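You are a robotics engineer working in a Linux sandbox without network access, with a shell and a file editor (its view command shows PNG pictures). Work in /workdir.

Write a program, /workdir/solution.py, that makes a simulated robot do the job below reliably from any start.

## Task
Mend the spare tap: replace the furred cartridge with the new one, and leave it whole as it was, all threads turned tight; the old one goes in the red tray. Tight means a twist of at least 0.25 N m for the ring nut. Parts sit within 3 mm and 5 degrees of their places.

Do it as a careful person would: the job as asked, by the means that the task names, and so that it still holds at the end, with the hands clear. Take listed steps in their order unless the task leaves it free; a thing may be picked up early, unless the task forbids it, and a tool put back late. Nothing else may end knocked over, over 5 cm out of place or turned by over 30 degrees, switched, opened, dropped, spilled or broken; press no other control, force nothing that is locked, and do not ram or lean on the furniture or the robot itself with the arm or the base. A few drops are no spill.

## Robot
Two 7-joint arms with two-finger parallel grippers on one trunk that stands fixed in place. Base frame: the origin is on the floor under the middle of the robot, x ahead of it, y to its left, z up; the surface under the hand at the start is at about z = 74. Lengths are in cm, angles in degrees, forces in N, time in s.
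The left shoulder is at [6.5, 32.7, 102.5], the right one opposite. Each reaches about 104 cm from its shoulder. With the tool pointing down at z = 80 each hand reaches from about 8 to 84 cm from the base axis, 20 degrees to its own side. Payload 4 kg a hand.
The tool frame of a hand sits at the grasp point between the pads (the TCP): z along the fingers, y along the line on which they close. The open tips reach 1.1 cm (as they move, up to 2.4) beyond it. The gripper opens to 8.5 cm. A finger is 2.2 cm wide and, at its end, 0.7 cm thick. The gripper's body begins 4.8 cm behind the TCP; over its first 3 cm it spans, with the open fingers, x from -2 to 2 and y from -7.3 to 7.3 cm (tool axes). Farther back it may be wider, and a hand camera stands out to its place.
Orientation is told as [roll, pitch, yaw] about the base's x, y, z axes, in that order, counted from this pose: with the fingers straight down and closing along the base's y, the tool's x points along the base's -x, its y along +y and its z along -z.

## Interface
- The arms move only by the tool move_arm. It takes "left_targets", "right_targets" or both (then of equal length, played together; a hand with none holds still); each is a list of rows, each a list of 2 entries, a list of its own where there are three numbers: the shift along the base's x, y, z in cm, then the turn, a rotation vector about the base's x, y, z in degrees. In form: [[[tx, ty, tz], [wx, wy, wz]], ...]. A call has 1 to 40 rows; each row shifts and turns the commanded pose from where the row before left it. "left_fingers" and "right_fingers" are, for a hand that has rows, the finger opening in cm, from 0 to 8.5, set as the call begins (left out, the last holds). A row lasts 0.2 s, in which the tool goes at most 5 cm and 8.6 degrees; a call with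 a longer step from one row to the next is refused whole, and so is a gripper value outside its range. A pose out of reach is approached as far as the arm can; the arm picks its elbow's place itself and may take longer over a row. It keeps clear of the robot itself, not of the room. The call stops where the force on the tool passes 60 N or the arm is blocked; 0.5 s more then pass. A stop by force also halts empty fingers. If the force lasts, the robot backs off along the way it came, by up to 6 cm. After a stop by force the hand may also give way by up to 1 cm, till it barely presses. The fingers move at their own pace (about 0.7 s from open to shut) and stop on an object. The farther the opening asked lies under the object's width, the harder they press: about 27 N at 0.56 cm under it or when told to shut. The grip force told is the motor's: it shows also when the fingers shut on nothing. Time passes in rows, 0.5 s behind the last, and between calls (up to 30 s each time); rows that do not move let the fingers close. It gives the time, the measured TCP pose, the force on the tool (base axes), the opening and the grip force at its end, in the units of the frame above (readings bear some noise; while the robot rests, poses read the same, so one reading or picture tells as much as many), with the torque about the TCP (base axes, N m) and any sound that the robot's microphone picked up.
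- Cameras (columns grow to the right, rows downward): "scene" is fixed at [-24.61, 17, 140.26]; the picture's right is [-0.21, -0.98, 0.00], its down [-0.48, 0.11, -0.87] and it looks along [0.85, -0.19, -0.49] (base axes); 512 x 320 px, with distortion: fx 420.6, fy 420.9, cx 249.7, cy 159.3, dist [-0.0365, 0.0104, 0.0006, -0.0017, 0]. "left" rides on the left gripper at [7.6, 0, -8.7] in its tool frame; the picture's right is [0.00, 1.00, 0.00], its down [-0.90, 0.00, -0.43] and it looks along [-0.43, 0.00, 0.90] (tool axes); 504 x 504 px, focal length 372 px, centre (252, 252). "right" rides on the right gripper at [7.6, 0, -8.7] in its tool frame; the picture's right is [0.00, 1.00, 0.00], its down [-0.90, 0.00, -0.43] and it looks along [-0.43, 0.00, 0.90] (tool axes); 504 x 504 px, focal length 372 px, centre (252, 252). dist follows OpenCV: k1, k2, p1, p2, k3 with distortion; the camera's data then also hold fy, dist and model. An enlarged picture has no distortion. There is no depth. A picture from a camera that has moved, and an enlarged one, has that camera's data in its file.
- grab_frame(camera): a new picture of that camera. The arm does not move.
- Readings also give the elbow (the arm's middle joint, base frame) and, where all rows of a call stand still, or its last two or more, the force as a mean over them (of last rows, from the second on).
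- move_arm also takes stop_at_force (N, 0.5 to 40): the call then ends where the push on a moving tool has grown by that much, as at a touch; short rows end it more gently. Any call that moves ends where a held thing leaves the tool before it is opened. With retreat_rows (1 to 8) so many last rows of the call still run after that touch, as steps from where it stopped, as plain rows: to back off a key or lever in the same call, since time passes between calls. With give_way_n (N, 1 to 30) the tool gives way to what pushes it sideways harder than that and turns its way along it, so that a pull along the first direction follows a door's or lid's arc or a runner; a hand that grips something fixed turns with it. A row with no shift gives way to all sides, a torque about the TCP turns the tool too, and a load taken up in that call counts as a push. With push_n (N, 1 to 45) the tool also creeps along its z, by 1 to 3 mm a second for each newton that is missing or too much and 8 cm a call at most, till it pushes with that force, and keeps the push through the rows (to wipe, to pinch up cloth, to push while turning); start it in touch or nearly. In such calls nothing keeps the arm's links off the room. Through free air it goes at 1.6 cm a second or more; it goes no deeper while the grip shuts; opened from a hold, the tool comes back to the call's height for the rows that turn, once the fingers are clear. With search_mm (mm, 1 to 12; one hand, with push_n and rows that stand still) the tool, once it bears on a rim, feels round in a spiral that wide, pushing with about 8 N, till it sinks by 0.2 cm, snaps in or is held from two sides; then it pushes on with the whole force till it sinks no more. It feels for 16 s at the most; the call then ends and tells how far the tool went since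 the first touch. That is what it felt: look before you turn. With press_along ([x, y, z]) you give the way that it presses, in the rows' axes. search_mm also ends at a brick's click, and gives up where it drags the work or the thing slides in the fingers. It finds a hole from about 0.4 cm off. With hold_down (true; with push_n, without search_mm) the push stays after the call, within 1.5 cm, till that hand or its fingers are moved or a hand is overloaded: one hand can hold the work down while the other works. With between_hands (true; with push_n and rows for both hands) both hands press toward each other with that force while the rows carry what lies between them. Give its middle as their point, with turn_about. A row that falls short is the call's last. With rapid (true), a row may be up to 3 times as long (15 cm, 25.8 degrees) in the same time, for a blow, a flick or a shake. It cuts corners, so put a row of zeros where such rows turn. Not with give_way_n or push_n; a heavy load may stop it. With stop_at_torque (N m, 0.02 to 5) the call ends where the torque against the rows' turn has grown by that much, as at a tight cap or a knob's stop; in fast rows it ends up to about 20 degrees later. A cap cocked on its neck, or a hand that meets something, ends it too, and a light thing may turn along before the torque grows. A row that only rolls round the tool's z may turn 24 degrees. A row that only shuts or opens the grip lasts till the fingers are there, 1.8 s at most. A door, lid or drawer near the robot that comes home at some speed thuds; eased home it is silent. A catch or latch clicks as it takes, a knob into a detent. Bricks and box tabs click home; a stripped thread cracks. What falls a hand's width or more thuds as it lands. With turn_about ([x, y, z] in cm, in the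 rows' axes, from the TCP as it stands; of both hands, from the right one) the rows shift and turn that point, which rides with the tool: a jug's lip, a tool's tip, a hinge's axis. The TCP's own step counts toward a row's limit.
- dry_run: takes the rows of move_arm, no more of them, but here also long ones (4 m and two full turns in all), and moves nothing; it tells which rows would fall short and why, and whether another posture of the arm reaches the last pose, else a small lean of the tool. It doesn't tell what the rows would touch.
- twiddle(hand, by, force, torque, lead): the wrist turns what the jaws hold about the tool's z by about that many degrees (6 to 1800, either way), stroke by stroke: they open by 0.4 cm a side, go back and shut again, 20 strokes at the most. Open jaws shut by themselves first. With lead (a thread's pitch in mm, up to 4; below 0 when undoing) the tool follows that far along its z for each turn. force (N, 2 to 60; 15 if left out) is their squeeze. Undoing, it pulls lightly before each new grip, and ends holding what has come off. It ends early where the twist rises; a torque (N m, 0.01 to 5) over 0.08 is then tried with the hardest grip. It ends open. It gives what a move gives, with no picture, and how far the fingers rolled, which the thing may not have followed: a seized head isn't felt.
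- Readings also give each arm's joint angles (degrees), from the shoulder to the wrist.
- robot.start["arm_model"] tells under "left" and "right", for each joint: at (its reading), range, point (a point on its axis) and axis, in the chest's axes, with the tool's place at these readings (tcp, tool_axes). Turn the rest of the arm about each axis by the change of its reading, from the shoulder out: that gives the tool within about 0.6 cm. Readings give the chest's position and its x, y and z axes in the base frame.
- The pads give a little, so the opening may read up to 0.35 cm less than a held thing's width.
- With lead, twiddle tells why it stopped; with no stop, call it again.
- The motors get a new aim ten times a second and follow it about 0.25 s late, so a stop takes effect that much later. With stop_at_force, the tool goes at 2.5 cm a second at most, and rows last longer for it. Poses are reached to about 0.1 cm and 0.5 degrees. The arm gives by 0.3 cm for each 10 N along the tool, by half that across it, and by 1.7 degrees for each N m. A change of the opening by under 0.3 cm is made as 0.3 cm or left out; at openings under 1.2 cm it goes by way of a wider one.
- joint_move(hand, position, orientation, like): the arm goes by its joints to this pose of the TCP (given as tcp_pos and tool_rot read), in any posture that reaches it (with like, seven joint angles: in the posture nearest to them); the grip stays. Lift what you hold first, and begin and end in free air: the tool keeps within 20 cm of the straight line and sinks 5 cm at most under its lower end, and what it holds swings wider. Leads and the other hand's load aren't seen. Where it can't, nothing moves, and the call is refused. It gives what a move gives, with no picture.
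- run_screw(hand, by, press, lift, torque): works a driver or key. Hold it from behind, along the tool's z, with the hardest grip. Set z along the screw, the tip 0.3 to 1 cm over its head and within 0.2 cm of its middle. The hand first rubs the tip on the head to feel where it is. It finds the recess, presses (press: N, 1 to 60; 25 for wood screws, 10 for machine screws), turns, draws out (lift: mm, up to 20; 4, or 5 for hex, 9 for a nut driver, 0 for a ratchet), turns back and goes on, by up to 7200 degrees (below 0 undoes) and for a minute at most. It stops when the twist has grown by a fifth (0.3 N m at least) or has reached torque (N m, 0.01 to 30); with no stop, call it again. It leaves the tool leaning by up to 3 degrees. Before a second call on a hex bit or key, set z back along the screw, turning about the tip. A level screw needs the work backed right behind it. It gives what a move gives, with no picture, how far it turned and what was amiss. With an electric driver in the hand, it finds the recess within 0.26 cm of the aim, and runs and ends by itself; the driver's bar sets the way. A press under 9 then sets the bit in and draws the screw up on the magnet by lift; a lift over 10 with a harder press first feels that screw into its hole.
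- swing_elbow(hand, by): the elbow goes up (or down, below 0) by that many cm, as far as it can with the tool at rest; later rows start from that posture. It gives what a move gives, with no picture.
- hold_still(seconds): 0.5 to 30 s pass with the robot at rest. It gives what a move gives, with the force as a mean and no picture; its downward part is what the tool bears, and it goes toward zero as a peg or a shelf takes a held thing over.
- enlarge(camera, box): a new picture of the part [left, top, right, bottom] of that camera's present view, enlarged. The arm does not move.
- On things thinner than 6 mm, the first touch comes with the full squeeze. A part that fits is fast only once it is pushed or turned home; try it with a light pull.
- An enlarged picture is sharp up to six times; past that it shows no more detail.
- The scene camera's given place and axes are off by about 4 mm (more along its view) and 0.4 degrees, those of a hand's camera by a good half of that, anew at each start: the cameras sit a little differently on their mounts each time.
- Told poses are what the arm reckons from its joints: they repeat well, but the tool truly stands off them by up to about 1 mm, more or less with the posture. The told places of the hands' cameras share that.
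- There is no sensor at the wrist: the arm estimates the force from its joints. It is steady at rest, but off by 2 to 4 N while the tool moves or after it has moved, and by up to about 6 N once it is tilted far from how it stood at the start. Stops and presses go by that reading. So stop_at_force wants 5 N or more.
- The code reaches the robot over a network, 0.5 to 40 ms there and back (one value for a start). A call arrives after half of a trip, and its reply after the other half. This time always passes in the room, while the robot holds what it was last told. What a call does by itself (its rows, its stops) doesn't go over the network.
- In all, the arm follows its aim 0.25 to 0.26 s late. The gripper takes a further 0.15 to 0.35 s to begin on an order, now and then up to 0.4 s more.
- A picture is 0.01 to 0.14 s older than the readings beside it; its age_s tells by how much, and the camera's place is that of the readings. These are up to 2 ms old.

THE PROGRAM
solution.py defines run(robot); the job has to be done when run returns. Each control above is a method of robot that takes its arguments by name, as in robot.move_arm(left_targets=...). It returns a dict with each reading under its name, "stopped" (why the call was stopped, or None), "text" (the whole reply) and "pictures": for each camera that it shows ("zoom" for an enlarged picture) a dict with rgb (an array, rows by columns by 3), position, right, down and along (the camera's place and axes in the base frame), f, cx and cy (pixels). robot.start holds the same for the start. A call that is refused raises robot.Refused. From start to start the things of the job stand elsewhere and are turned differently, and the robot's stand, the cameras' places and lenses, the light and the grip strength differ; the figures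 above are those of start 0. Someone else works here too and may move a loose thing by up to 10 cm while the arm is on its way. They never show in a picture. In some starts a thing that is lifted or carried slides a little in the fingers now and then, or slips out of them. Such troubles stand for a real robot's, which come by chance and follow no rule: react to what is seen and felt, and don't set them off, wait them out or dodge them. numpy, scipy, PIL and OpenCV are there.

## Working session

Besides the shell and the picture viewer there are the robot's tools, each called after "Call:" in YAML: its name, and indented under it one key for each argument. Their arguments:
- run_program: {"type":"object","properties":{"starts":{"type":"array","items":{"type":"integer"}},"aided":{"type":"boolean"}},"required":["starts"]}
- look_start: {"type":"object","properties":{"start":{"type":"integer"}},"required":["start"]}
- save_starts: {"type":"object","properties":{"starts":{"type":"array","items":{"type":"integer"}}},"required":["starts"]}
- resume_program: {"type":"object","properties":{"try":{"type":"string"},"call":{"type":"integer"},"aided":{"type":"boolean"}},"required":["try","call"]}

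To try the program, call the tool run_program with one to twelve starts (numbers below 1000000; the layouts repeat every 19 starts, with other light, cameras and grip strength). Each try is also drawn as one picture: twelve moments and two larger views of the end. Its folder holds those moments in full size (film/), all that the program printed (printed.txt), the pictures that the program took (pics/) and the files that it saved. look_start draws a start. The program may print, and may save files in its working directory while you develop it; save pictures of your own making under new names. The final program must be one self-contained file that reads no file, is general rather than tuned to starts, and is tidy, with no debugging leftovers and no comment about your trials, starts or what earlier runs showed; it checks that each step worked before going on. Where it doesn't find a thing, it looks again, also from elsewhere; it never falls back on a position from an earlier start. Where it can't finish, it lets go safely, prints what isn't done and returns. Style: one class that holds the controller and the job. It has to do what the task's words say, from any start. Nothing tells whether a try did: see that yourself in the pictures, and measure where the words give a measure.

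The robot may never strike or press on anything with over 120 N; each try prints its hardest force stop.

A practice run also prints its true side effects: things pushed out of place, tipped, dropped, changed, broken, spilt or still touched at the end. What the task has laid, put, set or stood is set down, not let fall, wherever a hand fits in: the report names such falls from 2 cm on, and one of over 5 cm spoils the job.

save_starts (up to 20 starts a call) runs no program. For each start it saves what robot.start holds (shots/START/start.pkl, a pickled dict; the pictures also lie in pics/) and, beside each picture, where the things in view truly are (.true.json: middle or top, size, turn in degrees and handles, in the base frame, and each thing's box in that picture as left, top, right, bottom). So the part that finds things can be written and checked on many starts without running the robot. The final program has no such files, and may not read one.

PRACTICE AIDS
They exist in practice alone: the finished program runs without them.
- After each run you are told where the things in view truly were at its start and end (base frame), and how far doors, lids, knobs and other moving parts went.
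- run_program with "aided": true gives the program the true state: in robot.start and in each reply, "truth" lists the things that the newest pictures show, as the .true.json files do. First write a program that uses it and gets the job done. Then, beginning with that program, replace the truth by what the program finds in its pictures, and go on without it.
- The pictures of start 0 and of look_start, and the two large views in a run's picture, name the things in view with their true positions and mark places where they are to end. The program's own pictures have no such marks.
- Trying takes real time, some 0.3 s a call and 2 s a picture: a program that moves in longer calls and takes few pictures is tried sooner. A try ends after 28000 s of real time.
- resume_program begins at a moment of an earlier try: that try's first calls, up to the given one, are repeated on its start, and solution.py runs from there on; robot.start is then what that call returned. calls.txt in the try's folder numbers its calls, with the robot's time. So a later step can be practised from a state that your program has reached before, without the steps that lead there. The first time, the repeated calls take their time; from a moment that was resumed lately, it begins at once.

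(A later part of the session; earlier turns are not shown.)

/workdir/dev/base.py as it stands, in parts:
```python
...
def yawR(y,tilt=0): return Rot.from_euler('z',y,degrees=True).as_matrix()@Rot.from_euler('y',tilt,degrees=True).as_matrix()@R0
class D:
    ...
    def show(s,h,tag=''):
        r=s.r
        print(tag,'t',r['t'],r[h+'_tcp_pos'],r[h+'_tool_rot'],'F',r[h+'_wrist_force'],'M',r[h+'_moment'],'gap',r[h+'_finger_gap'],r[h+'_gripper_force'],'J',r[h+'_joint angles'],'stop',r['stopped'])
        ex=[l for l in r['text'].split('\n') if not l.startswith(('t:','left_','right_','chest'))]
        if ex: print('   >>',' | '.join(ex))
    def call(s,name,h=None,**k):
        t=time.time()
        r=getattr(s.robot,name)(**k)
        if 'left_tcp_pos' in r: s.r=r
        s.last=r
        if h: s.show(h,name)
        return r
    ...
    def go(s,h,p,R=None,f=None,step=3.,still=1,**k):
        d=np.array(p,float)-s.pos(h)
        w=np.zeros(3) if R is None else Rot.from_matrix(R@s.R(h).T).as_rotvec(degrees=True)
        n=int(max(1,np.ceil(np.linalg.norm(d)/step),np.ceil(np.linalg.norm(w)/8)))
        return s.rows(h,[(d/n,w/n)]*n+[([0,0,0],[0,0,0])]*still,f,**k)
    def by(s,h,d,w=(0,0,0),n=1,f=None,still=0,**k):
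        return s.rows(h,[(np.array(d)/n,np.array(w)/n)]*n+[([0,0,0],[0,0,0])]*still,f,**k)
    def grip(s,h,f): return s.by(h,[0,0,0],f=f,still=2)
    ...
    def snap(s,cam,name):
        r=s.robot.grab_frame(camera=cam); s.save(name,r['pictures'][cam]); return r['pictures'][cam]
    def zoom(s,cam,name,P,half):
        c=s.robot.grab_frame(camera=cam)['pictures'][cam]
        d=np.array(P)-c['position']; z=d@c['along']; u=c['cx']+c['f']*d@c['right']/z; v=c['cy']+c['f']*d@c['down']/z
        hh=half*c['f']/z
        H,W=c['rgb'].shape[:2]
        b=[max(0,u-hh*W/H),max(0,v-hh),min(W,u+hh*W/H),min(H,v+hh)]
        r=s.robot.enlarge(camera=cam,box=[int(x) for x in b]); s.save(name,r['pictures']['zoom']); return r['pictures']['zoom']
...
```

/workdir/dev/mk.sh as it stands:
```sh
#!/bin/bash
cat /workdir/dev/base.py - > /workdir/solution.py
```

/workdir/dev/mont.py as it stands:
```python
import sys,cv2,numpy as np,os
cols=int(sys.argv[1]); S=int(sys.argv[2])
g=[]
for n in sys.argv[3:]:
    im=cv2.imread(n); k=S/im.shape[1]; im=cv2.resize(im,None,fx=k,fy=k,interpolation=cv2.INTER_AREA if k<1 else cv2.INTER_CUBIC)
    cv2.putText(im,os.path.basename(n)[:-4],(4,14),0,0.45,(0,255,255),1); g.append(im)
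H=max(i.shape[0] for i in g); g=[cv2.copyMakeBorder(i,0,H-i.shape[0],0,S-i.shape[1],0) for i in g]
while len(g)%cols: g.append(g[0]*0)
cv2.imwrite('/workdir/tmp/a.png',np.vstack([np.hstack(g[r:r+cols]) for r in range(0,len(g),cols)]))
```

View /workdir/tmp/a.png

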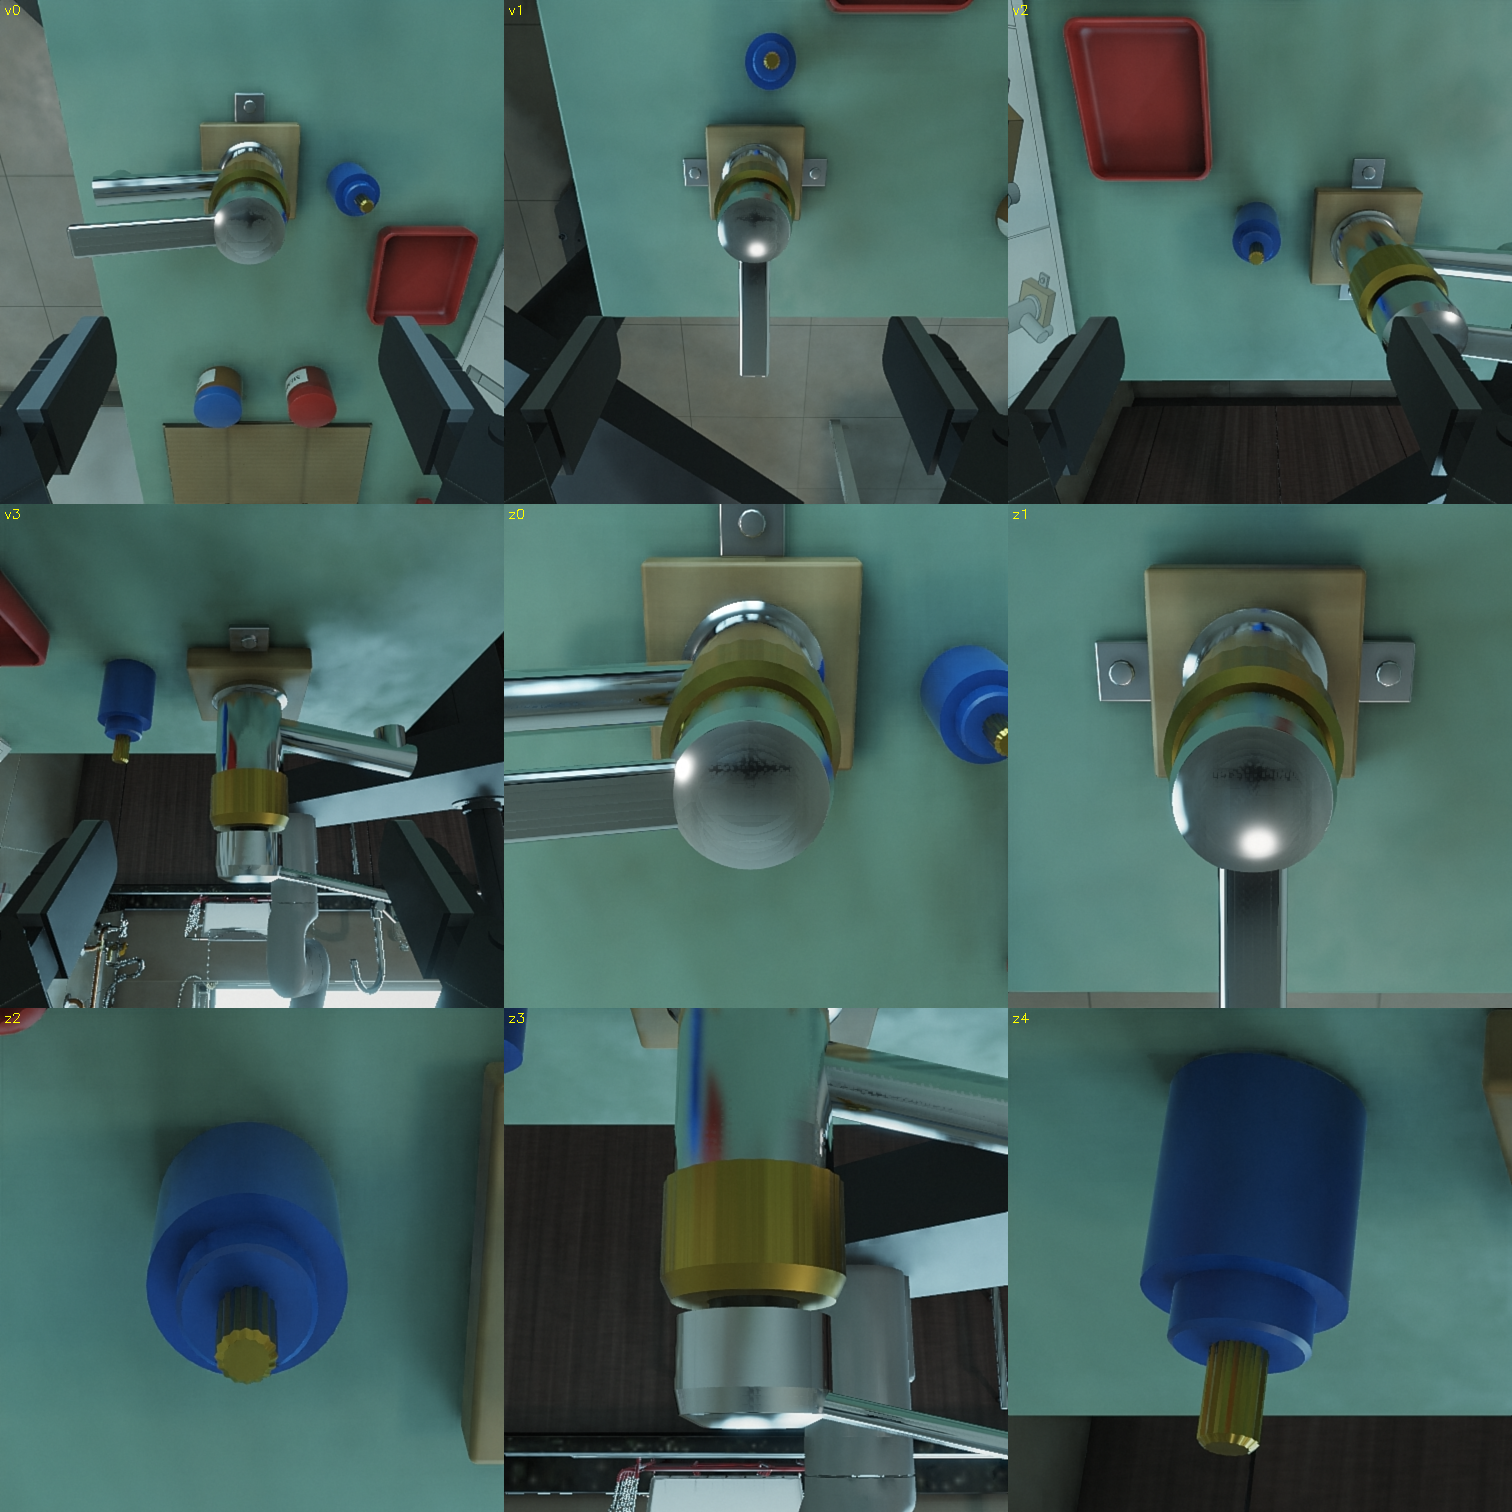

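```bash
cd /workdir; dev/mk.sh <<'E'
def run(robot):
    d=D(robot); h='right'
    r=d.go('left',[35,35,115])
    d.go(h,[51,0.1,95],yawR(-135),f=6.5)
    d.go(h,[51,0.1,87.9],yawR(-135),step=1.5,still=2)
    d.grip(h,0); d.snap(h,'v0'); d.zoom('scene','z0',[51,0.1,85],6)
    for i in range(6):
        d.by(h,[0,0,0.4],n=2,still=1)
    d.go(h,[51,0.1,98]); d.snap(h,'v1'); d.zoom('scene','z1',[51,0.1,90],12)
    print([t for t in robot.grab_frame(camera='scene')['truth']])
    d.go(h,[51,-20,100])
    d.go('left',[51,0.1,94],yawR(45)); d.snap('left','v2'); d.zoom('left','z2',[51,0.1,85],4)
E
cat > dev/last.sh <<'E'
#!/bin/bash
cd /workdir; r=$(ls -d runs/* | tail -1); c=${1:-3}; shift; python3 dev/mont.py $c ${S:-504} $(for p in "${@:-[vz]*.png}"; do ls $r/$p; done)
E
chmod +x dev/last.sh
```

```text
(no output)
```

Call:
run_program:
  starts: [2]
  aided: true

```text
start 2: the program ran to its end; ended at 26 s after 23 calls; force stops 0; side effects: mt lever is still touched; picture: runs/006_start2/film.png
truly, at the start (base frame, cm): new cartridge middle [57.7, 5.3, 77.4], turned 125.0 degrees; ring nut middle [51.0, 0.1, 83.3], turned -45.0 degrees; tap lever middle [48.5, -2.4, 87.4], turned -45.0 degrees; red tray top [69.4, 4.3, 74.4], turned -45.0 degrees
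truly, at the end (base frame, cm): new cartridge middle [57.7, 5.3, 77.4], turned 125.0 degrees; ring nut middle [51.0, 0.1, 83.3], turned -45.0 degrees; tap lever middle [48.5, -22.5, 99.4], turned -44.0 degrees; furred cartridge middle [51.0, 0.1, 83.8], turned -45.0 degrees; red tray top [69.4, 4.3, 74.4], turned -45.0 degrees; red tray middle [69.4, 4.3, 75.1], turned -45.0 degrees; blue caramel jar middle [65.8, -19.7, 76.2], turned -45.0 degrees; red jam jar middle [72.9, -12.7, 76.2], turned -45.0 degrees; mixer tap leaflet middle [80.7, 17.6, 87.3], turned -50.0 degrees; brown carton left bottom flap middle [73.4, -31.9, 74.8], turned to 0.0 degrees (shut 90.0, open 0.0); brown carton front bottom flap middle [75.3, -34.3, 74.2], turned to 0.0 degrees (shut 90.0, open 0.0); brown carton left wall middle [79.6, -25.7, 74.8], turned to 2.0 degrees (shut 90.0, open 0.0); brown carton middle [81.7, -27.9, 74.2], turned -45.0 degrees; brown carton left top flap middle [85.8, -19.6, 74.8], turned to 0.0 degrees (shut 90.0, open 0.0)
truly, parts that move: brown carton left wall turns from 90 (shut) to 0 (open) degrees: 2 at the start, 2 to 2 on the way, 2 at the end; brown carton left bottom flap turns from 90 (shut) to 0 (open) degrees: 0 at the start, 0 to 0 on the way, 0 at the end; brown carton left top flap turns from 90 (shut) to 0 (open) degrees: 0 at the start, 0 to 0 on the way, 0 at the end; brown carton front bottom flap turns from 90 (shut) to 0 (open) degrees: 0 at the start, 0 to 0 on the way, 0 at the end
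7, 0.02, -0.07] gap 4.22 43.9 J [46.3, 40.9, 18.7, 75.3, -13.4, 65.6, 18.4] stop None
   >> right joints allow a turn about the tool's z of: [220.0, -200.0]
move_arm t 19.6 [51.02, 0.06, 98.0] [0.0, 0.3, -135.2] F [0.9, 0.3, -1.7] M [0.04, 0.17, 0.11] gap 4.22 42.9 J [45.9, 37.1, 18.9, 67.3, -11.6, 77.1, 16.7] stop None
   >> right joints allow a turn about the tool's z of: [220.0, -190.0]
[{'name': 'new cartridge', 'centre': [57.7, 5.3, 77.4], 'size': [3.5, 3.5, 6.8], 'yaw': 125.0, 'tilt': 0, 'foot_top_z': [74.0, 80.8]}, {'name': 'ring nut', 'centre': [51.0, 0.1, 83.3], 'size': [5.1, 5.1, 3.3], 'yaw': -45.0, 'tilt': 0, 'foot_top_z': [81.7, 85.0]}, {'name': 'tap lever', 'centre': [48.5, -2.4, 97.5], 'size': [4.2, 11.2, 4.1], 'yaw': -45.0, 'tilt': 0, 'foot_top_z': [95.5, 99.6]}, {'name': 'furred cartridge', 'centre': [51.0, 0.1, 83.8], 'size': [3.5, 3.5, 6.8], 'yaw': -45.0, 'tilt': 0, 'foot_top_z': [80.4, 87.2]}, {'name': 'red tray', 'top': [69.4, 4.3, 74.4], 'size': [9.4, 7.9], 'yaw': -45.0}, {'name': 'red tray', 'centre': [69.4, 4.3, 75.1], 'size': [10.0, 8.5, 2.2], 'yaw': -45.0, 'tilt': 0, 'foot_top_z': [74.0, 76.2]}, {'name': 'blue caramel jar', 'centre': [65.8, -19.7, 76.2], 'size': [5.1, 5.1, 4.3], 'yaw': -45.0, 'tilt': 0, 'foot_top_z': [74.0, 78.3]}, {'name': 'red jam jar', 'centre': [72.9, -12.7, 76.2], 'size': [5.1, 5.1, 4.3], 'yaw': -45.0, 'tilt': 0, 'foot_top_z': [74.0, 78.3]}, {'name': 'mixer tap leaflet', 'centre': [80.7, 17.6, 87.3], 'size': [42.0, 19.3, 26.5], 'yaw': -50.0, 'tilt': 0, 'foot_top_z': [74.0, 100.5]}, {'name': 'striped tea towel', 'centre': [55.7, 64.2, 100.8], 'corners': [[44.8, 76.6, 111.6], [43.2, 75.1, 110.9], [65.8, 52.6, 95.6], [68.7, 52.8, 94.8]], 'top_z': 113.1, 'own_corners': [[68.3, 53.0, 88.7], [45.9, 75.1, 87.4], [44.0, 75.1, 89.9],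 [65.5, 52.8, 88.7]], 'lies_open': 0.06}, {'name': 'brown carton left wall', 'centre': [79.6, -25.7, 74.8], 'moves': 'turns', 'axis': [-0.71, -0.71, 0.0], 'pivot': [84.9, -31.1, 74.9], 'now': 2.0, 'shut_open': [90.0, 0.0]}]
move_arm t 21.9 [51.05, -20.02, 100.0] [0.0, 0.3, -135.3] F [-1.0, -0.1, -1.9] M [0.02, -0.04, 0.0] gap 4.22 43.3 J [30.3, 24.2, 21.7, 85.5, -9.4, 71.8, 37.3] stop None
   >> right joints allow a turn about the tool's z of: [260.0, -150.0]
move_arm t 25.6 [50.97, 0.01, 93.99] [0.1, -0.2, 44.8] F [0.3, -0.8, 0.3] M [0.16, 0.08, -0.11] gap 8.53 0.0 J [14.7, 45.9, -44.9, 69.9, 31.7, 76.4, 77.3] stop None
   >> left joints allow a turn about the tool's z of: [110.0, -310.0]
```

```bash
cd /workdir; dev/last.sh 3;  r=$(ls -d runs/* | tail -1); cut -c1-260 $r/printed.txt | grep -v 'joints allow a turn'
```

```text
move_arm t 3.4 [34.94, 35.03, 114.96] [0.0, -0.1, 0.0] F [0.2, -1.4, 0.5] M [0.24, 0.14, 0.02] gap 8.53 0.0 J [-93.0, 12.6, -104.2, 89.2, 12.2, 93.8, 169.3] stop None
move_arm t 7.5 [51.07, 0.2, 94.98] [0.0, -0.2, -134.8] F [-0.3, -0.5, -1.0] M [-0.04, -0.21, 0.02] gap 6.53 0.0 J [46.0, 38.8, 18.6, 69.8, -12.0, 73.4, 17.4] stop None
move_arm t 9.4 [51.05, 0.03, 87.88] [0.0, -0.1, -135.3] F [-1.0, -0.9, -0.5] M [0.29, -0.18, 0.09] gap 6.53 0.1 J [46.3, 42.7, 18.7, 76.7, -14.1, 63.0, 18.9] stop None
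move_arm t 11.5 [51.01, 0.06, 87.92] [0.0, 0.3, -135.2] F [-1.4, -1.3, 2.0] M [0.32, -0.15, 0.08] gap 4.22 42.8 J [46.3, 42.4, 18.6, 77.2, -14.1, 62.4, 19.0] stop None
move_arm t 12.7 [51.01, 0.06, 87.92] [0.0, 0.3, -135.2] F [0.3, -0.1, -8.0] M [0.38, -0.17, 0.08] gap 4.22 42.9 J [46.3, 42.4, 18.6, 77.2, -14.1, 62.4, 19.0] stop None
move_arm t 13.8 [51.03, 0.1, 88.64] [0.0, 0.3, -135.2] F [-1.3, -1.6, -1.8] M [0.43, -0.2, -0.03] gap 4.22 43.2 J [46.3, 41.9, 18.6, 76.6, -13.9, 63.4, 18.8] stop None
move_arm t 14.9 [51.05, 0.09, 89.06] [0.0, 0.3, -135.2] F [-0.7, -0.6, -2.4] M [0.27, -0.04, -0.11] gap 4.22 43.3 J [46.3, 41.7, 18.7, 76.2, -13.8, 64.0, 18.7] stop None
move_arm t 16.0 [51.02, 0.08, 89.41] [0.0, 0.3, -135.2] F [-0.8, -0.2, -2.7] M [0.25, -0.07, -0.09] gap 4.22 43.2 J [46.3, 41.4, 18.7, 76.0, -13.7, 64.5, 18.6] stop None
move_arm t 17.1 [51.05, 0.08, 89.83] [0.0, 0.3, -135.2] F [0.0, -0.3, -2.5] M [0.25, 0.01, -0.07] gap 4.22 43.0 J [46.3, 41.1, 18.7, 75.6, -13.5, 65.1, 18.5] stop None
move_arm t 18.3 [51.02, 0.06, 90.28] [0.0, 0.3, -135.2] F [-0.3, -0.8, -2.6] M [0.27, 0.02, -0.07] gap 4.22 43.9 J [46.3, 40.9, 18.7, 75.3, -13.4, 65.6, 18.4] stop None
move_arm t 19.6 [51.02, 0.06, 98.0] [0.0, 0.3, -135.2] F [0.9, 0.3, -1.7] M [0.04, 0.17, 0.11] gap 4.22 42.9 J [45.9, 37.1, 18.9, 67.3, -11.6, 77.1, 16.7] stop None
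[{'name': 'new cartridge', 'centre': [57.7, 5.3, 77.4], 'size': [3.5, 3.5, 6.8], 'yaw': 125.0, 'tilt': 0, 'foot_top_z': [74.0, 80.8]}, {'name': 'ring nut', 'centre': [51.0, 0.1, 83.3], 'size': [5.1, 5.1, 3.3], 'yaw': -45.0, 'tilt': 0, 'foot_top_z': [81.7, 85.0
move_arm t 21.9 [51.05, -20.02, 100.0] [0.0, 0.3, -135.3] F [-1.0, -0.1, -1.9] M [0.02, -0.04, 0.0] gap 4.22 43.3 J [30.3, 24.2, 21.7, 85.5, -9.4, 71.8, 37.3] stop None
move_arm t 25.6 [50.97, 0.01, 93.99] [0.1, -0.2, 44.8] F [0.3, -0.8, 0.3] M [0.16, 0.08, -0.11] gap 8.53 0.0 J [14.7, 45.9, -44.9, 69.9, 31.7, 76.4, 77.3] stop None
```

View /workdir/tmp/a.png

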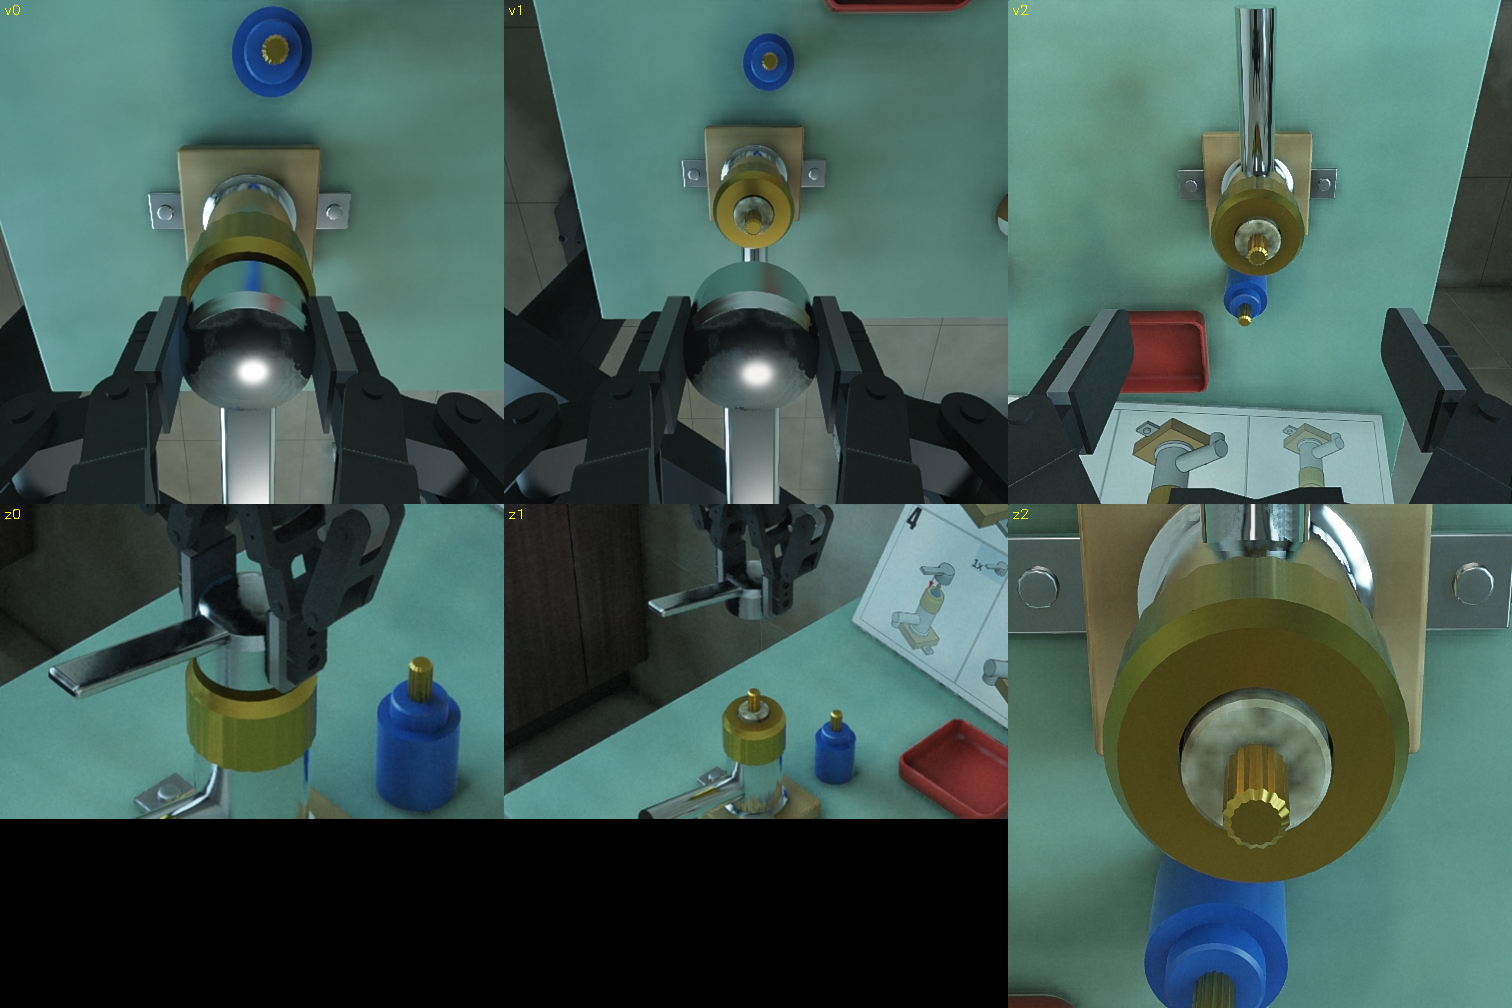

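```bash
cd /workdir; dev/mk.sh <<'E'
def run(robot):
    d=D(robot); h='left'
    def T(*names):
        r=robot.grab_frame(camera='scene')
        for t in r['truth']:
            if any(n in t['name'] for n in names): print('   T',t)
    d.go(h,[51,0.1,90],yawR(135),f=7)
    d.go(h,[51,0.1,84.4],step=1.5,still=2)
    d.grip(h,0); d.snap(h,'v0'); d.zoom('scene','z0',[51,0.1,85],6)
    T('nut')
    for i in range(6):
        r=d.call('twiddle',h,hand=h,by=-180,force=40,lead=-2)
        T('nut')
        d.zoom('scene','z1%d'%i,[51,0.1,85],6)
E
```

```text
(no output)
```

Call:
resume_program:
  try: "runs/006_start2"
  call: 23
  aided: true

```text
start 2: the program ran to its end; ended at 208 s after 31 calls; force stops 0; side effects: mt lever is still touched; picture: runs/007_start2/film.png
truly, at the start (base frame, cm): new cartridge middle [57.7, 5.3, 77.4], turned 125.0 degrees; ring nut middle [51.0, 0.1, 83.3], turned -45.0 degrees; tap lever middle [48.5, -2.4, 87.4], turned -45.0 degrees; red tray top [69.4, 4.3, 74.4], turned -45.0 degrees
truly, at the end (base frame, cm): new cartridge middle [57.7, 5.3, 77.4], turned 125.0 degrees; ring nut middle [51.0, 0.1, 83.8], turned -41.0 degrees; tap lever middle [48.5, -22.5, 99.4], turned -44.0 degrees; furred cartridge middle [51.0, 0.1, 83.8], turned -45.0 degrees; red tray top [69.4, 4.3, 74.4], turned -45.0 degrees; red tray middle [69.4, 4.3, 75.1], turned -45.0 degrees; blue caramel jar middle [65.8, -19.7, 76.2], turned -45.0 degrees; red jam jar middle [72.9, -12.7, 76.2], turned -45.0 degrees; mixer tap leaflet middle [80.7, 17.6, 87.3], turned -50.0 degrees; brown carton left bottom flap middle [73.4, -31.9, 74.8], turned to 0.0 degrees (shut 90.0, open 0.0); brown carton front bottom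 flap middle [75.3, -34.3, 74.2], turned to 0.0 degrees (shut 90.0, open 0.0); brown carton left wall middle [79.6, -25.7, 74.8], turned to 2.0 degrees (shut 90.0, open 0.0); brown carton middle [81.7, -27.9, 74.2], turned -45.0 degrees; brown carton left top flap middle [85.8, -19.6, 74.8], turned to 0.0 degrees (shut 90.0, open 0.0)
truly, parts that move: brown carton left wall turns from 90 (shut) to 0 (open) degrees: 2 at the start, 2 to 2 on the way, 2 at the end; brown carton left bottom flap turns from 90 (shut) to 0 (open) degrees: 0 at the start, 0 to 0 on the way, 0 at the end; brown carton left top flap turns from 90 (shut) to 0 (open) degrees: 0 at the start, 0 to 0 on the way, 0 at the end; brown carton front bottom flap turns from 90 (shut) to 0 (open) degrees: 0 at the start, 0 to 0 on the way, 0 at the end; brown carton front top flap turns from 90 (shut) to 0 (open) degrees: 0 at the start, 0 to 0 on the way, 0 at the end
None
   >> left joints allow a turn about the tool's z of: [210.0, -220.0]
move_arm t 32.1 [50.99, 0.09, 84.44] [-0.1, 0.0, 135.3] F [0.6, -1.1, 0.3] M [0.16, 0.16, 0.0] gap 5.07 43.2 J [24.5, 46.6, -21.7, 78.1, 18.5, 58.8, -4.9] stop None
   >> left joints allow a turn about the tool's z of: [210.0, -220.0]
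   T {'name': 'ring nut', 'centre': [51.0, 0.1, 83.3], 'size': [5.1, 5.1, 3.3], 'yaw': -45.0, 'tilt': 0, 'foot_top_z': [81.7, 85.0]}
twiddle t 51.4 [51.03, 0.11, 84.46] [-1.5, 0.0, -46.8] F [0.0, -1.2, -0.7] M [0.09, 0.08, -0.13] gap 6.43 0.0 J [48.7, 45.9, 24.8, 79.0, -22.0, 60.2, -152.6] stop None
   >> fingers rolled: -180.0 | strokes: 3
   T {'name': 'ring nut', 'centre': [51.0, 0.1, 83.4], 'size': [5.1, 5.1, 3.3], 'yaw': 134.0, 'tilt': 0, 'foot_top_z': [81.8, 85.1]}
twiddle t 83.2 [50.93, 0.16, 84.51] [1.0, -0.4, -46.8] F [-0.1, -0.8, -0.5] M [0.05, 0.01, -0.12] gap 6.39 0.0 J [52.1, 45.8, 28.3, 80.5, -22.4, 58.7, -152.8] stop None
   >> fingers rolled: -180.0 | strokes: 3
   T {'name': 'ring nut', 'centre': [51.0, 0.1, 83.5], 'size': [5.1, 5.1, 3.3], 'yaw': -43.0, 'tilt': 0, 'foot_top_z': [81.8, 85.1]}
twiddle t 114.2 [51.03, 0.03, 84.66] [1.5, 0.3, -46.3] F [1.5, -0.7, -1.7] M [0.16, 0.3, 0.05] gap 6.39 0.1 J [53.5, 46.6, 30.6, 79.3, -23.4, 60.4, -153.1] stop None
   >> fingers rolled: -180.0 | strokes: 3
   T {'name': 'ring nut', 'centre': [51.0, 0.1, 83.6], 'size': [5.1, 5.1, 3.3], 'yaw': 138.0, 'tilt': 0, 'foot_top_z': [81.9, 85.2]}
twiddle t 145.3 [51.01, 0.09, 84.81] [0.3, 0.7, -45.9] F [1.3, -1.0, -0.1] M [0.08, 0.22, -0.22] gap 6.39 0.0 J [53.1, 47.0, 31.4, 78.5, -25.0, 62.1, -152.0] stop None
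   >> fingers rolled: -180.0 | strokes: 3
   T {'name': 'ring nut', 'centre': [51.0, 0.1, 83.6], 'size': [5.1, 5.1, 3.3], 'yaw': -42.0, 'tilt': 0, 'foot_top_z': [82.0, 85.3]}
twiddle t 176.7 [51.01, 0.08, 84.95] [-0.6, 0.8, -45.8] F [1.0, -0.9, -0.8] M [0.16, 0.3, 0.05] gap 6.39 0.0 J [52.7, 47.1, 31.7, 78.1, -26.0, 63.0, -151.2] stop None
   >> fingers rolled: -180.0 | strokes: 3
   T {'name': 'ring nut', 'centre': [51.0, 0.1, 83.7], 'size': [5.1, 5.1, 3.3], 'yaw': 138.0, 'tilt': 0, 'foot_top_z': [82.1, 85.4]}
twiddle t 208.0 [51.04, 0.09, 85.0] [-0.6, 0.4, -45.8] F [0.5, -1.2, -1.4] M [0.21, -0.02, -0.17] gap 6.39 0.0 J [53.0, 46.9, 32.2, 78.6, -26.5, 62.6, -150.7] stop None
   >> fingers rolled: -180.0 | strokes: 3
   T {'name': 'ring nut', 'centre': [51.0, 0.1, 83.8], 'size': [5.1, 5.1, 3.3], 'yaw': -41.0, 'tilt': 0, 'foot_top_z': [82.1, 85.4]}
```

```bash
cd /workdir; dev/last.sh 3;  r=$(ls -d runs/* | tail -1); cut -c1-460 $r/printed.txt | grep -v '>> [a-z]* joints allow a turn'
```

```text
move_arm t 28.8 [51.01, 0.17, 90.04] [-0.1, 0.0, 135.4] F [0.6, -0.4, 0.8] M [0.07, 0.08, 0.09] gap 7.04 0.0 J [23.8, 42.8, -23.2, 74.3, 17.1, 66.2, -3.7] stop None
move_arm t 30.6 [50.98, 0.09, 84.41] [0.0, 0.0, 135.3] F [0.7, -1.7, -0.4] M [0.26, 0.11, -0.1] gap 7.04 0.0 J [24.4, 46.7, -21.8, 78.1, 18.5, 58.7, -4.8] stop None
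move_arm t 32.1 [50.99, 0.09, 84.44] [-0.1, 0.0, 135.3] F [0.6, -1.1, 0.3] M [0.16, 0.16, 0.0] gap 5.07 43.2 J [24.5, 46.6, -21.7, 78.1, 18.5, 58.8, -4.9] stop None
   T {'name': 'ring nut', 'centre': [51.0, 0.1, 83.3], 'size': [5.1, 5.1, 3.3], 'yaw': -45.0, 'tilt': 0, 'foot_top_z': [81.7, 85.0]}
twiddle t 51.4 [51.03, 0.11, 84.46] [-1.5, 0.0, -46.8] F [0.0, -1.2, -0.7] M [0.09, 0.08, -0.13] gap 6.43 0.0 J [48.7, 45.9, 24.8, 79.0, -22.0, 60.2, -152.6] stop None
   >> fingers rolled: -180.0 | strokes: 3
   T {'name': 'ring nut', 'centre': [51.0, 0.1, 83.4], 'size': [5.1, 5.1, 3.3], 'yaw': 134.0, 'tilt': 0, 'foot_top_z': [81.8, 85.1]}
twiddle t 83.2 [50.93, 0.16, 84.51] [1.0, -0.4, -46.8] F [-0.1, -0.8, -0.5] M [0.05, 0.01, -0.12] gap 6.39 0.0 J [52.1, 45.8, 28.3, 80.5, -22.4, 58.7, -152.8] stop None
   >> fingers rolled: -180.0 | strokes: 3
   T {'name': 'ring nut', 'centre': [51.0, 0.1, 83.5], 'size': [5.1, 5.1, 3.3], 'yaw': -43.0, 'tilt': 0, 'foot_top_z': [81.8, 85.1]}
twiddle t 114.2 [51.03, 0.03, 84.66] [1.5, 0.3, -46.3] F [1.5, -0.7, -1.7] M [0.16, 0.3, 0.05] gap 6.39 0.1 J [53.5, 46.6, 30.6, 79.3, -23.4, 60.4, -153.1] stop None
   >> fingers rolled: -180.0 | strokes: 3
   T {'name': 'ring nut', 'centre': [51.0, 0.1, 83.6], 'size': [5.1, 5.1, 3.3], 'yaw': 138.0, 'tilt': 0, 'foot_top_z': [81.9, 85.2]}
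twiddle t 145.3 [51.01, 0.09, 84.81] [0.3, 0.7, -45.9] F [1.3, -1.0, -0.1] M [0.08, 0.22, -0.22] gap 6.39 0.0 J [53.1, 47.0, 31.4, 78.5, -25.0, 62.1, -152.0] stop None
   >> fingers rolled: -180.0 | strokes: 3
   T {'name': 'ring nut', 'centre': [51.0, 0.1, 83.6], 'size': [5.1, 5.1, 3.3], 'yaw': -42.0, 'tilt': 0, 'foot_top_z': [82.0, 85.3]}
twiddle t 176.7 [51.01, 0.08, 84.95] [-0.6, 0.8, -45.8] F [1.0, -0.9, -0.8] M [0.16, 0.3, 0.05] gap 6.39 0.0 J [52.7, 47.1, 31.7, 78.1, -26.0, 63.0, -151.2] stop None
   >> fingers rolled: -180.0 | strokes: 3
   T {'name': 'ring nut', 'centre': [51.0, 0.1, 83.7], 'size': [5.1, 5.1, 3.3], 'yaw': 138.0, 'tilt': 0, 'foot_top_z': [82.1, 85.4]}
twiddle t 208.0 [51.04, 0.09, 85.0] [-0.6, 0.4, -45.8] F [0.5, -1.2, -1.4] M [0.21, -0.02, -0.17] gap 6.39 0.0 J [53.0, 46.9, 32.2, 78.6, -26.5, 62.6, -150.7] stop None
   >> fingers rolled: -180.0 | strokes: 3
   T {'name': 'ring nut', 'centre': [51.0, 0.1, 83.8], 'size': [5.1, 5.1, 3.3], 'yaw': -41.0, 'tilt': 0, 'foot_top_z': [82.1, 85.4]}
```

View /workdir/tmp/a.png

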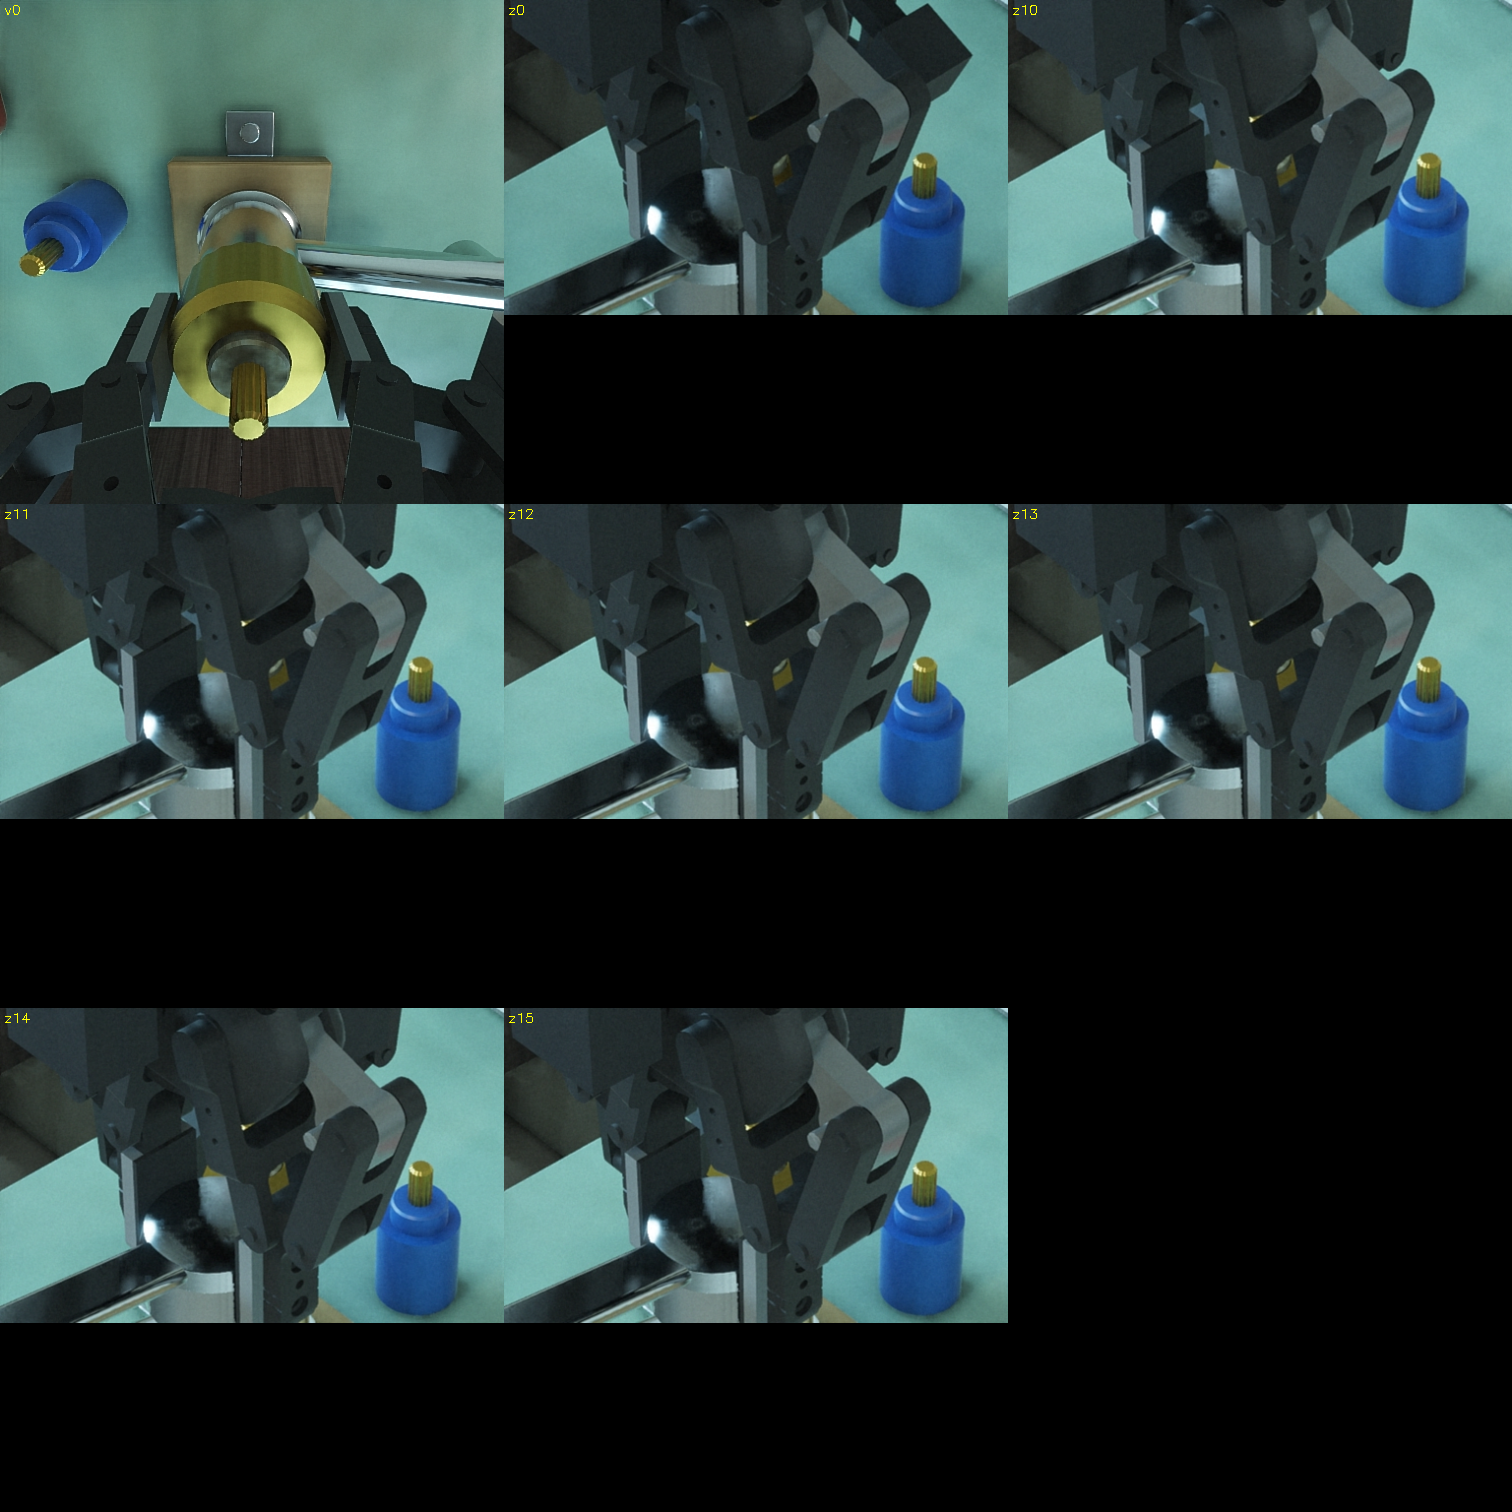

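```bash
cd /workdir; cat >> dev/base.py <<'E'
    def T(s,*names,cams=('scene',)):
        seen=set()
        for c in cams:
            r=s.robot.grab_frame(camera=c)
            for t in r['truth']:
                if any(n in t['name'] for n in names) and t['name'] not in seen:
                    seen.add(t['name']); print('   T',t['name'],t.get('centre'),t.get('yaw'),t.get('tilt'),t.get('foot_top_z'))
E
sed -i "s/        if ex: print('   >>',' | '.join(ex))/        ex=[l for l in ex if 'joints allow' not in l]\n        if ex: print('   >>',' | '.join(ex))/" dev/base.py
dev/mk.sh <<'E'
def run(robot):
    d=D(robot); h='left'
    d.go('right',[35,-35,105])
    for i in range(8):
        r=d.call('twiddle',h,hand=h,by=-360,force=40,lead=-1.5)
        d.T('nut')
        d.zoom('scene','z1%d'%i,[51,0.1,85],6)
        if r[h+'_finger_gap']<5.3: break
E
```

```text
(no output)
```

Call:
resume_program:
  try: "runs/007_start2"
  call: 54
  aided: true

```text
start 2: the program ran to its end; ended at 461 s after 21 calls; force stops 0; side effects: mt furred is still touched; mt nut is still touched; mt lever is still touched; picture: runs/008_start2/film.png
truly, at the start (base frame, cm): new cartridge middle [57.7, 5.3, 77.4], turned 125.0 degrees; ring nut middle [51.0, 0.1, 83.3], turned -45.0 degrees; tap lever middle [48.5, -2.4, 87.4], turned -45.0 degrees; red tray top [69.4, 4.3, 74.4], turned -45.0 degrees
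truly, at the end (base frame, cm): new cartridge middle [57.7, 5.3, 77.4], turned 125.0 degrees; ring nut middle [51.0, 0.1, 83.8], turned 158.0 degrees; tap lever middle [32.7, -37.6, 104.2], turned -41.0 degrees; furred cartridge middle [51.0, 0.0, 83.8], turned -44.0 degrees; red tray top [69.4, 4.3, 74.4], turned -45.0 degrees; red tray middle [69.4, 4.3, 75.1], turned -45.0 degrees; blue caramel jar middle [65.8, -19.7, 76.2], turned -45.0 degrees; red jam jar middle [72.9, -12.7, 76.2], turned -45.0 degrees; mixer tap leaflet middle [80.7, 17.6, 87.3], turned -50.0 degrees; brown carton left wall middle [79.6, -25.7, 74.8], turned to 2.0 degrees (shut 90.0, open 0.0); brown carton left top flap middle [85.8, -19.6, 74.8], turned to 0.0 degrees (shut 90.0, open 0.0)
truly, parts that move: brown carton left bottom flap turns from 90 (shut) to 0 (open) degrees: 0 at the start, 0 to 0 on the way, 0 at the end; brown carton front bottom flap turns from 90 (shut) to 0 (open) degrees: 0 at the start, 0 to 0 on the way, 0 at the end; brown carton left wall turns from 90 (shut) to 0 (open) degrees: 2 at the start, 2 to 2 on the way, 2 at the end; brown carton left top flap turns from 90 (shut) to 0 (open) degrees: 0 at the start, 0 to 0 on the way, 0 at the end
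move_arm t 210.4 [34.97, -34.94, 105.02] [0.0, 0.3, -135.3] F [1.4, -0.7, -3.2] M [0.3, 0.4, 0.12] gap 4.22 42.9 J [22.5, -2.7, 25.7, 108.3, 1.0, 74.0, 47.7] stop None
twiddle t 257.7 [51.06, 0.02, 85.31] [-0.3, 0.0, -48.4] F [0.1, -2.1, -0.7] M [0.26, 0.05, -0.03] gap 6.39 0.1 J [53.4, 46.5, 32.6, 78.8, -26.5, 62.3, -148.2] stop None
   >> fingers rolled: -360.0 | strokes: 5
   T ring nut [51.0, 0.1, 83.8] 161.0 0 [82.1, 85.4]
twiddle t 314.0 [51.03, 0.04, 85.74] [-0.3, -0.3, -52.4] F [0.1, -2.1, -1.3] M [0.32, 0.0, -0.1] gap 6.36 0.1 J [53.2, 45.9, 32.1, 79.0, -26.0, 62.2, -144.4] stop None
   >> fingers rolled: -360.0 | strokes: 6
   T ring nut [51.0, 0.1, 83.8] 161.0 0 [82.1, 85.4]
twiddle t 361.5 [51.08, -0.05, 86.21] [0.2, -0.7, -56.3] F [-0.1, -1.2, -1.9] M [0.1, 0.01, -0.03] gap 7.48 0.1 J [53.1, 45.2, 31.4, 79.1, -25.0, 61.9, -141.4] stop None
   >> fingers rolled: -360.0 | strokes: 4
   T ring nut [51.0, 0.1, 83.8] 161.0 0 [82.1, 85.4]
twiddle t 426.7 [51.02, 0.11, 86.6] [0.5, 0.3, -120.4] F [0.7, -2.1, -1.6] M [0.54, 0.11, -0.08] gap 6.36 0.0 J [45.7, 42.9, 17.2, 78.6, -13.1, 59.9, -86.0] stop None
   >> fingers rolled: -293.0 | strokes: 6
   T ring nut [51.0, 0.1, 83.8] 161.0 0 [82.1, 85.4]
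twiddle t 461.1 [51.15, -0.09, 87.89] [-0.4, 1.1, 158.2] F [0.8, -1.6, 0.2] M [0.08, -0.03, -0.08] gap 0.99 44.2 J [34.3, 41.7, -3.9, 77.1, 3.7, 60.3, -17.2] stop the grip shut on nothing
   >> fingers rolled: -101.0 | strokes: 3 | stopped: the grip shut on nothing
   T ring nut [51.0, 0.1, 83.8] 158.0 0 [82.1, 85.4]
```

```bash
cd /workdir; dev/mk.sh <<'E'
def run(robot):
    d=D(robot); h='left'
    d.go('right',[35,-35,105])
    d.go(h,[51,0.1,84.85],yawR(0),f=6.5,still=2)
    d.grip(h,0)
    for i in range(8):
        d.by(h,[0,0,0.3],still=2); d.T('nut')
        if d.r['left_wrist_force'][2]>-6: break
        d.by(h,[0,0,-0.3],still=0)
        d.by(h,[0,0,0.15/8],[0,0,45],n=3,still=1)
    d.by(h,[0,0,1],n=2,still=2); d.T('nut','furred')
    d.by(h,[0,0,2],n=2,still=2); d.T('nut','furred')
    d.by(h,[0,0,7],n=3,still=2); d.T('nut','furred')
    d.snap(h,'v0');  d.zoom('scene','z0',[51,0.1,88],9); d.zoom(h,'z1',[51,0.1,84],4)
E
```

```text
(no output)
```

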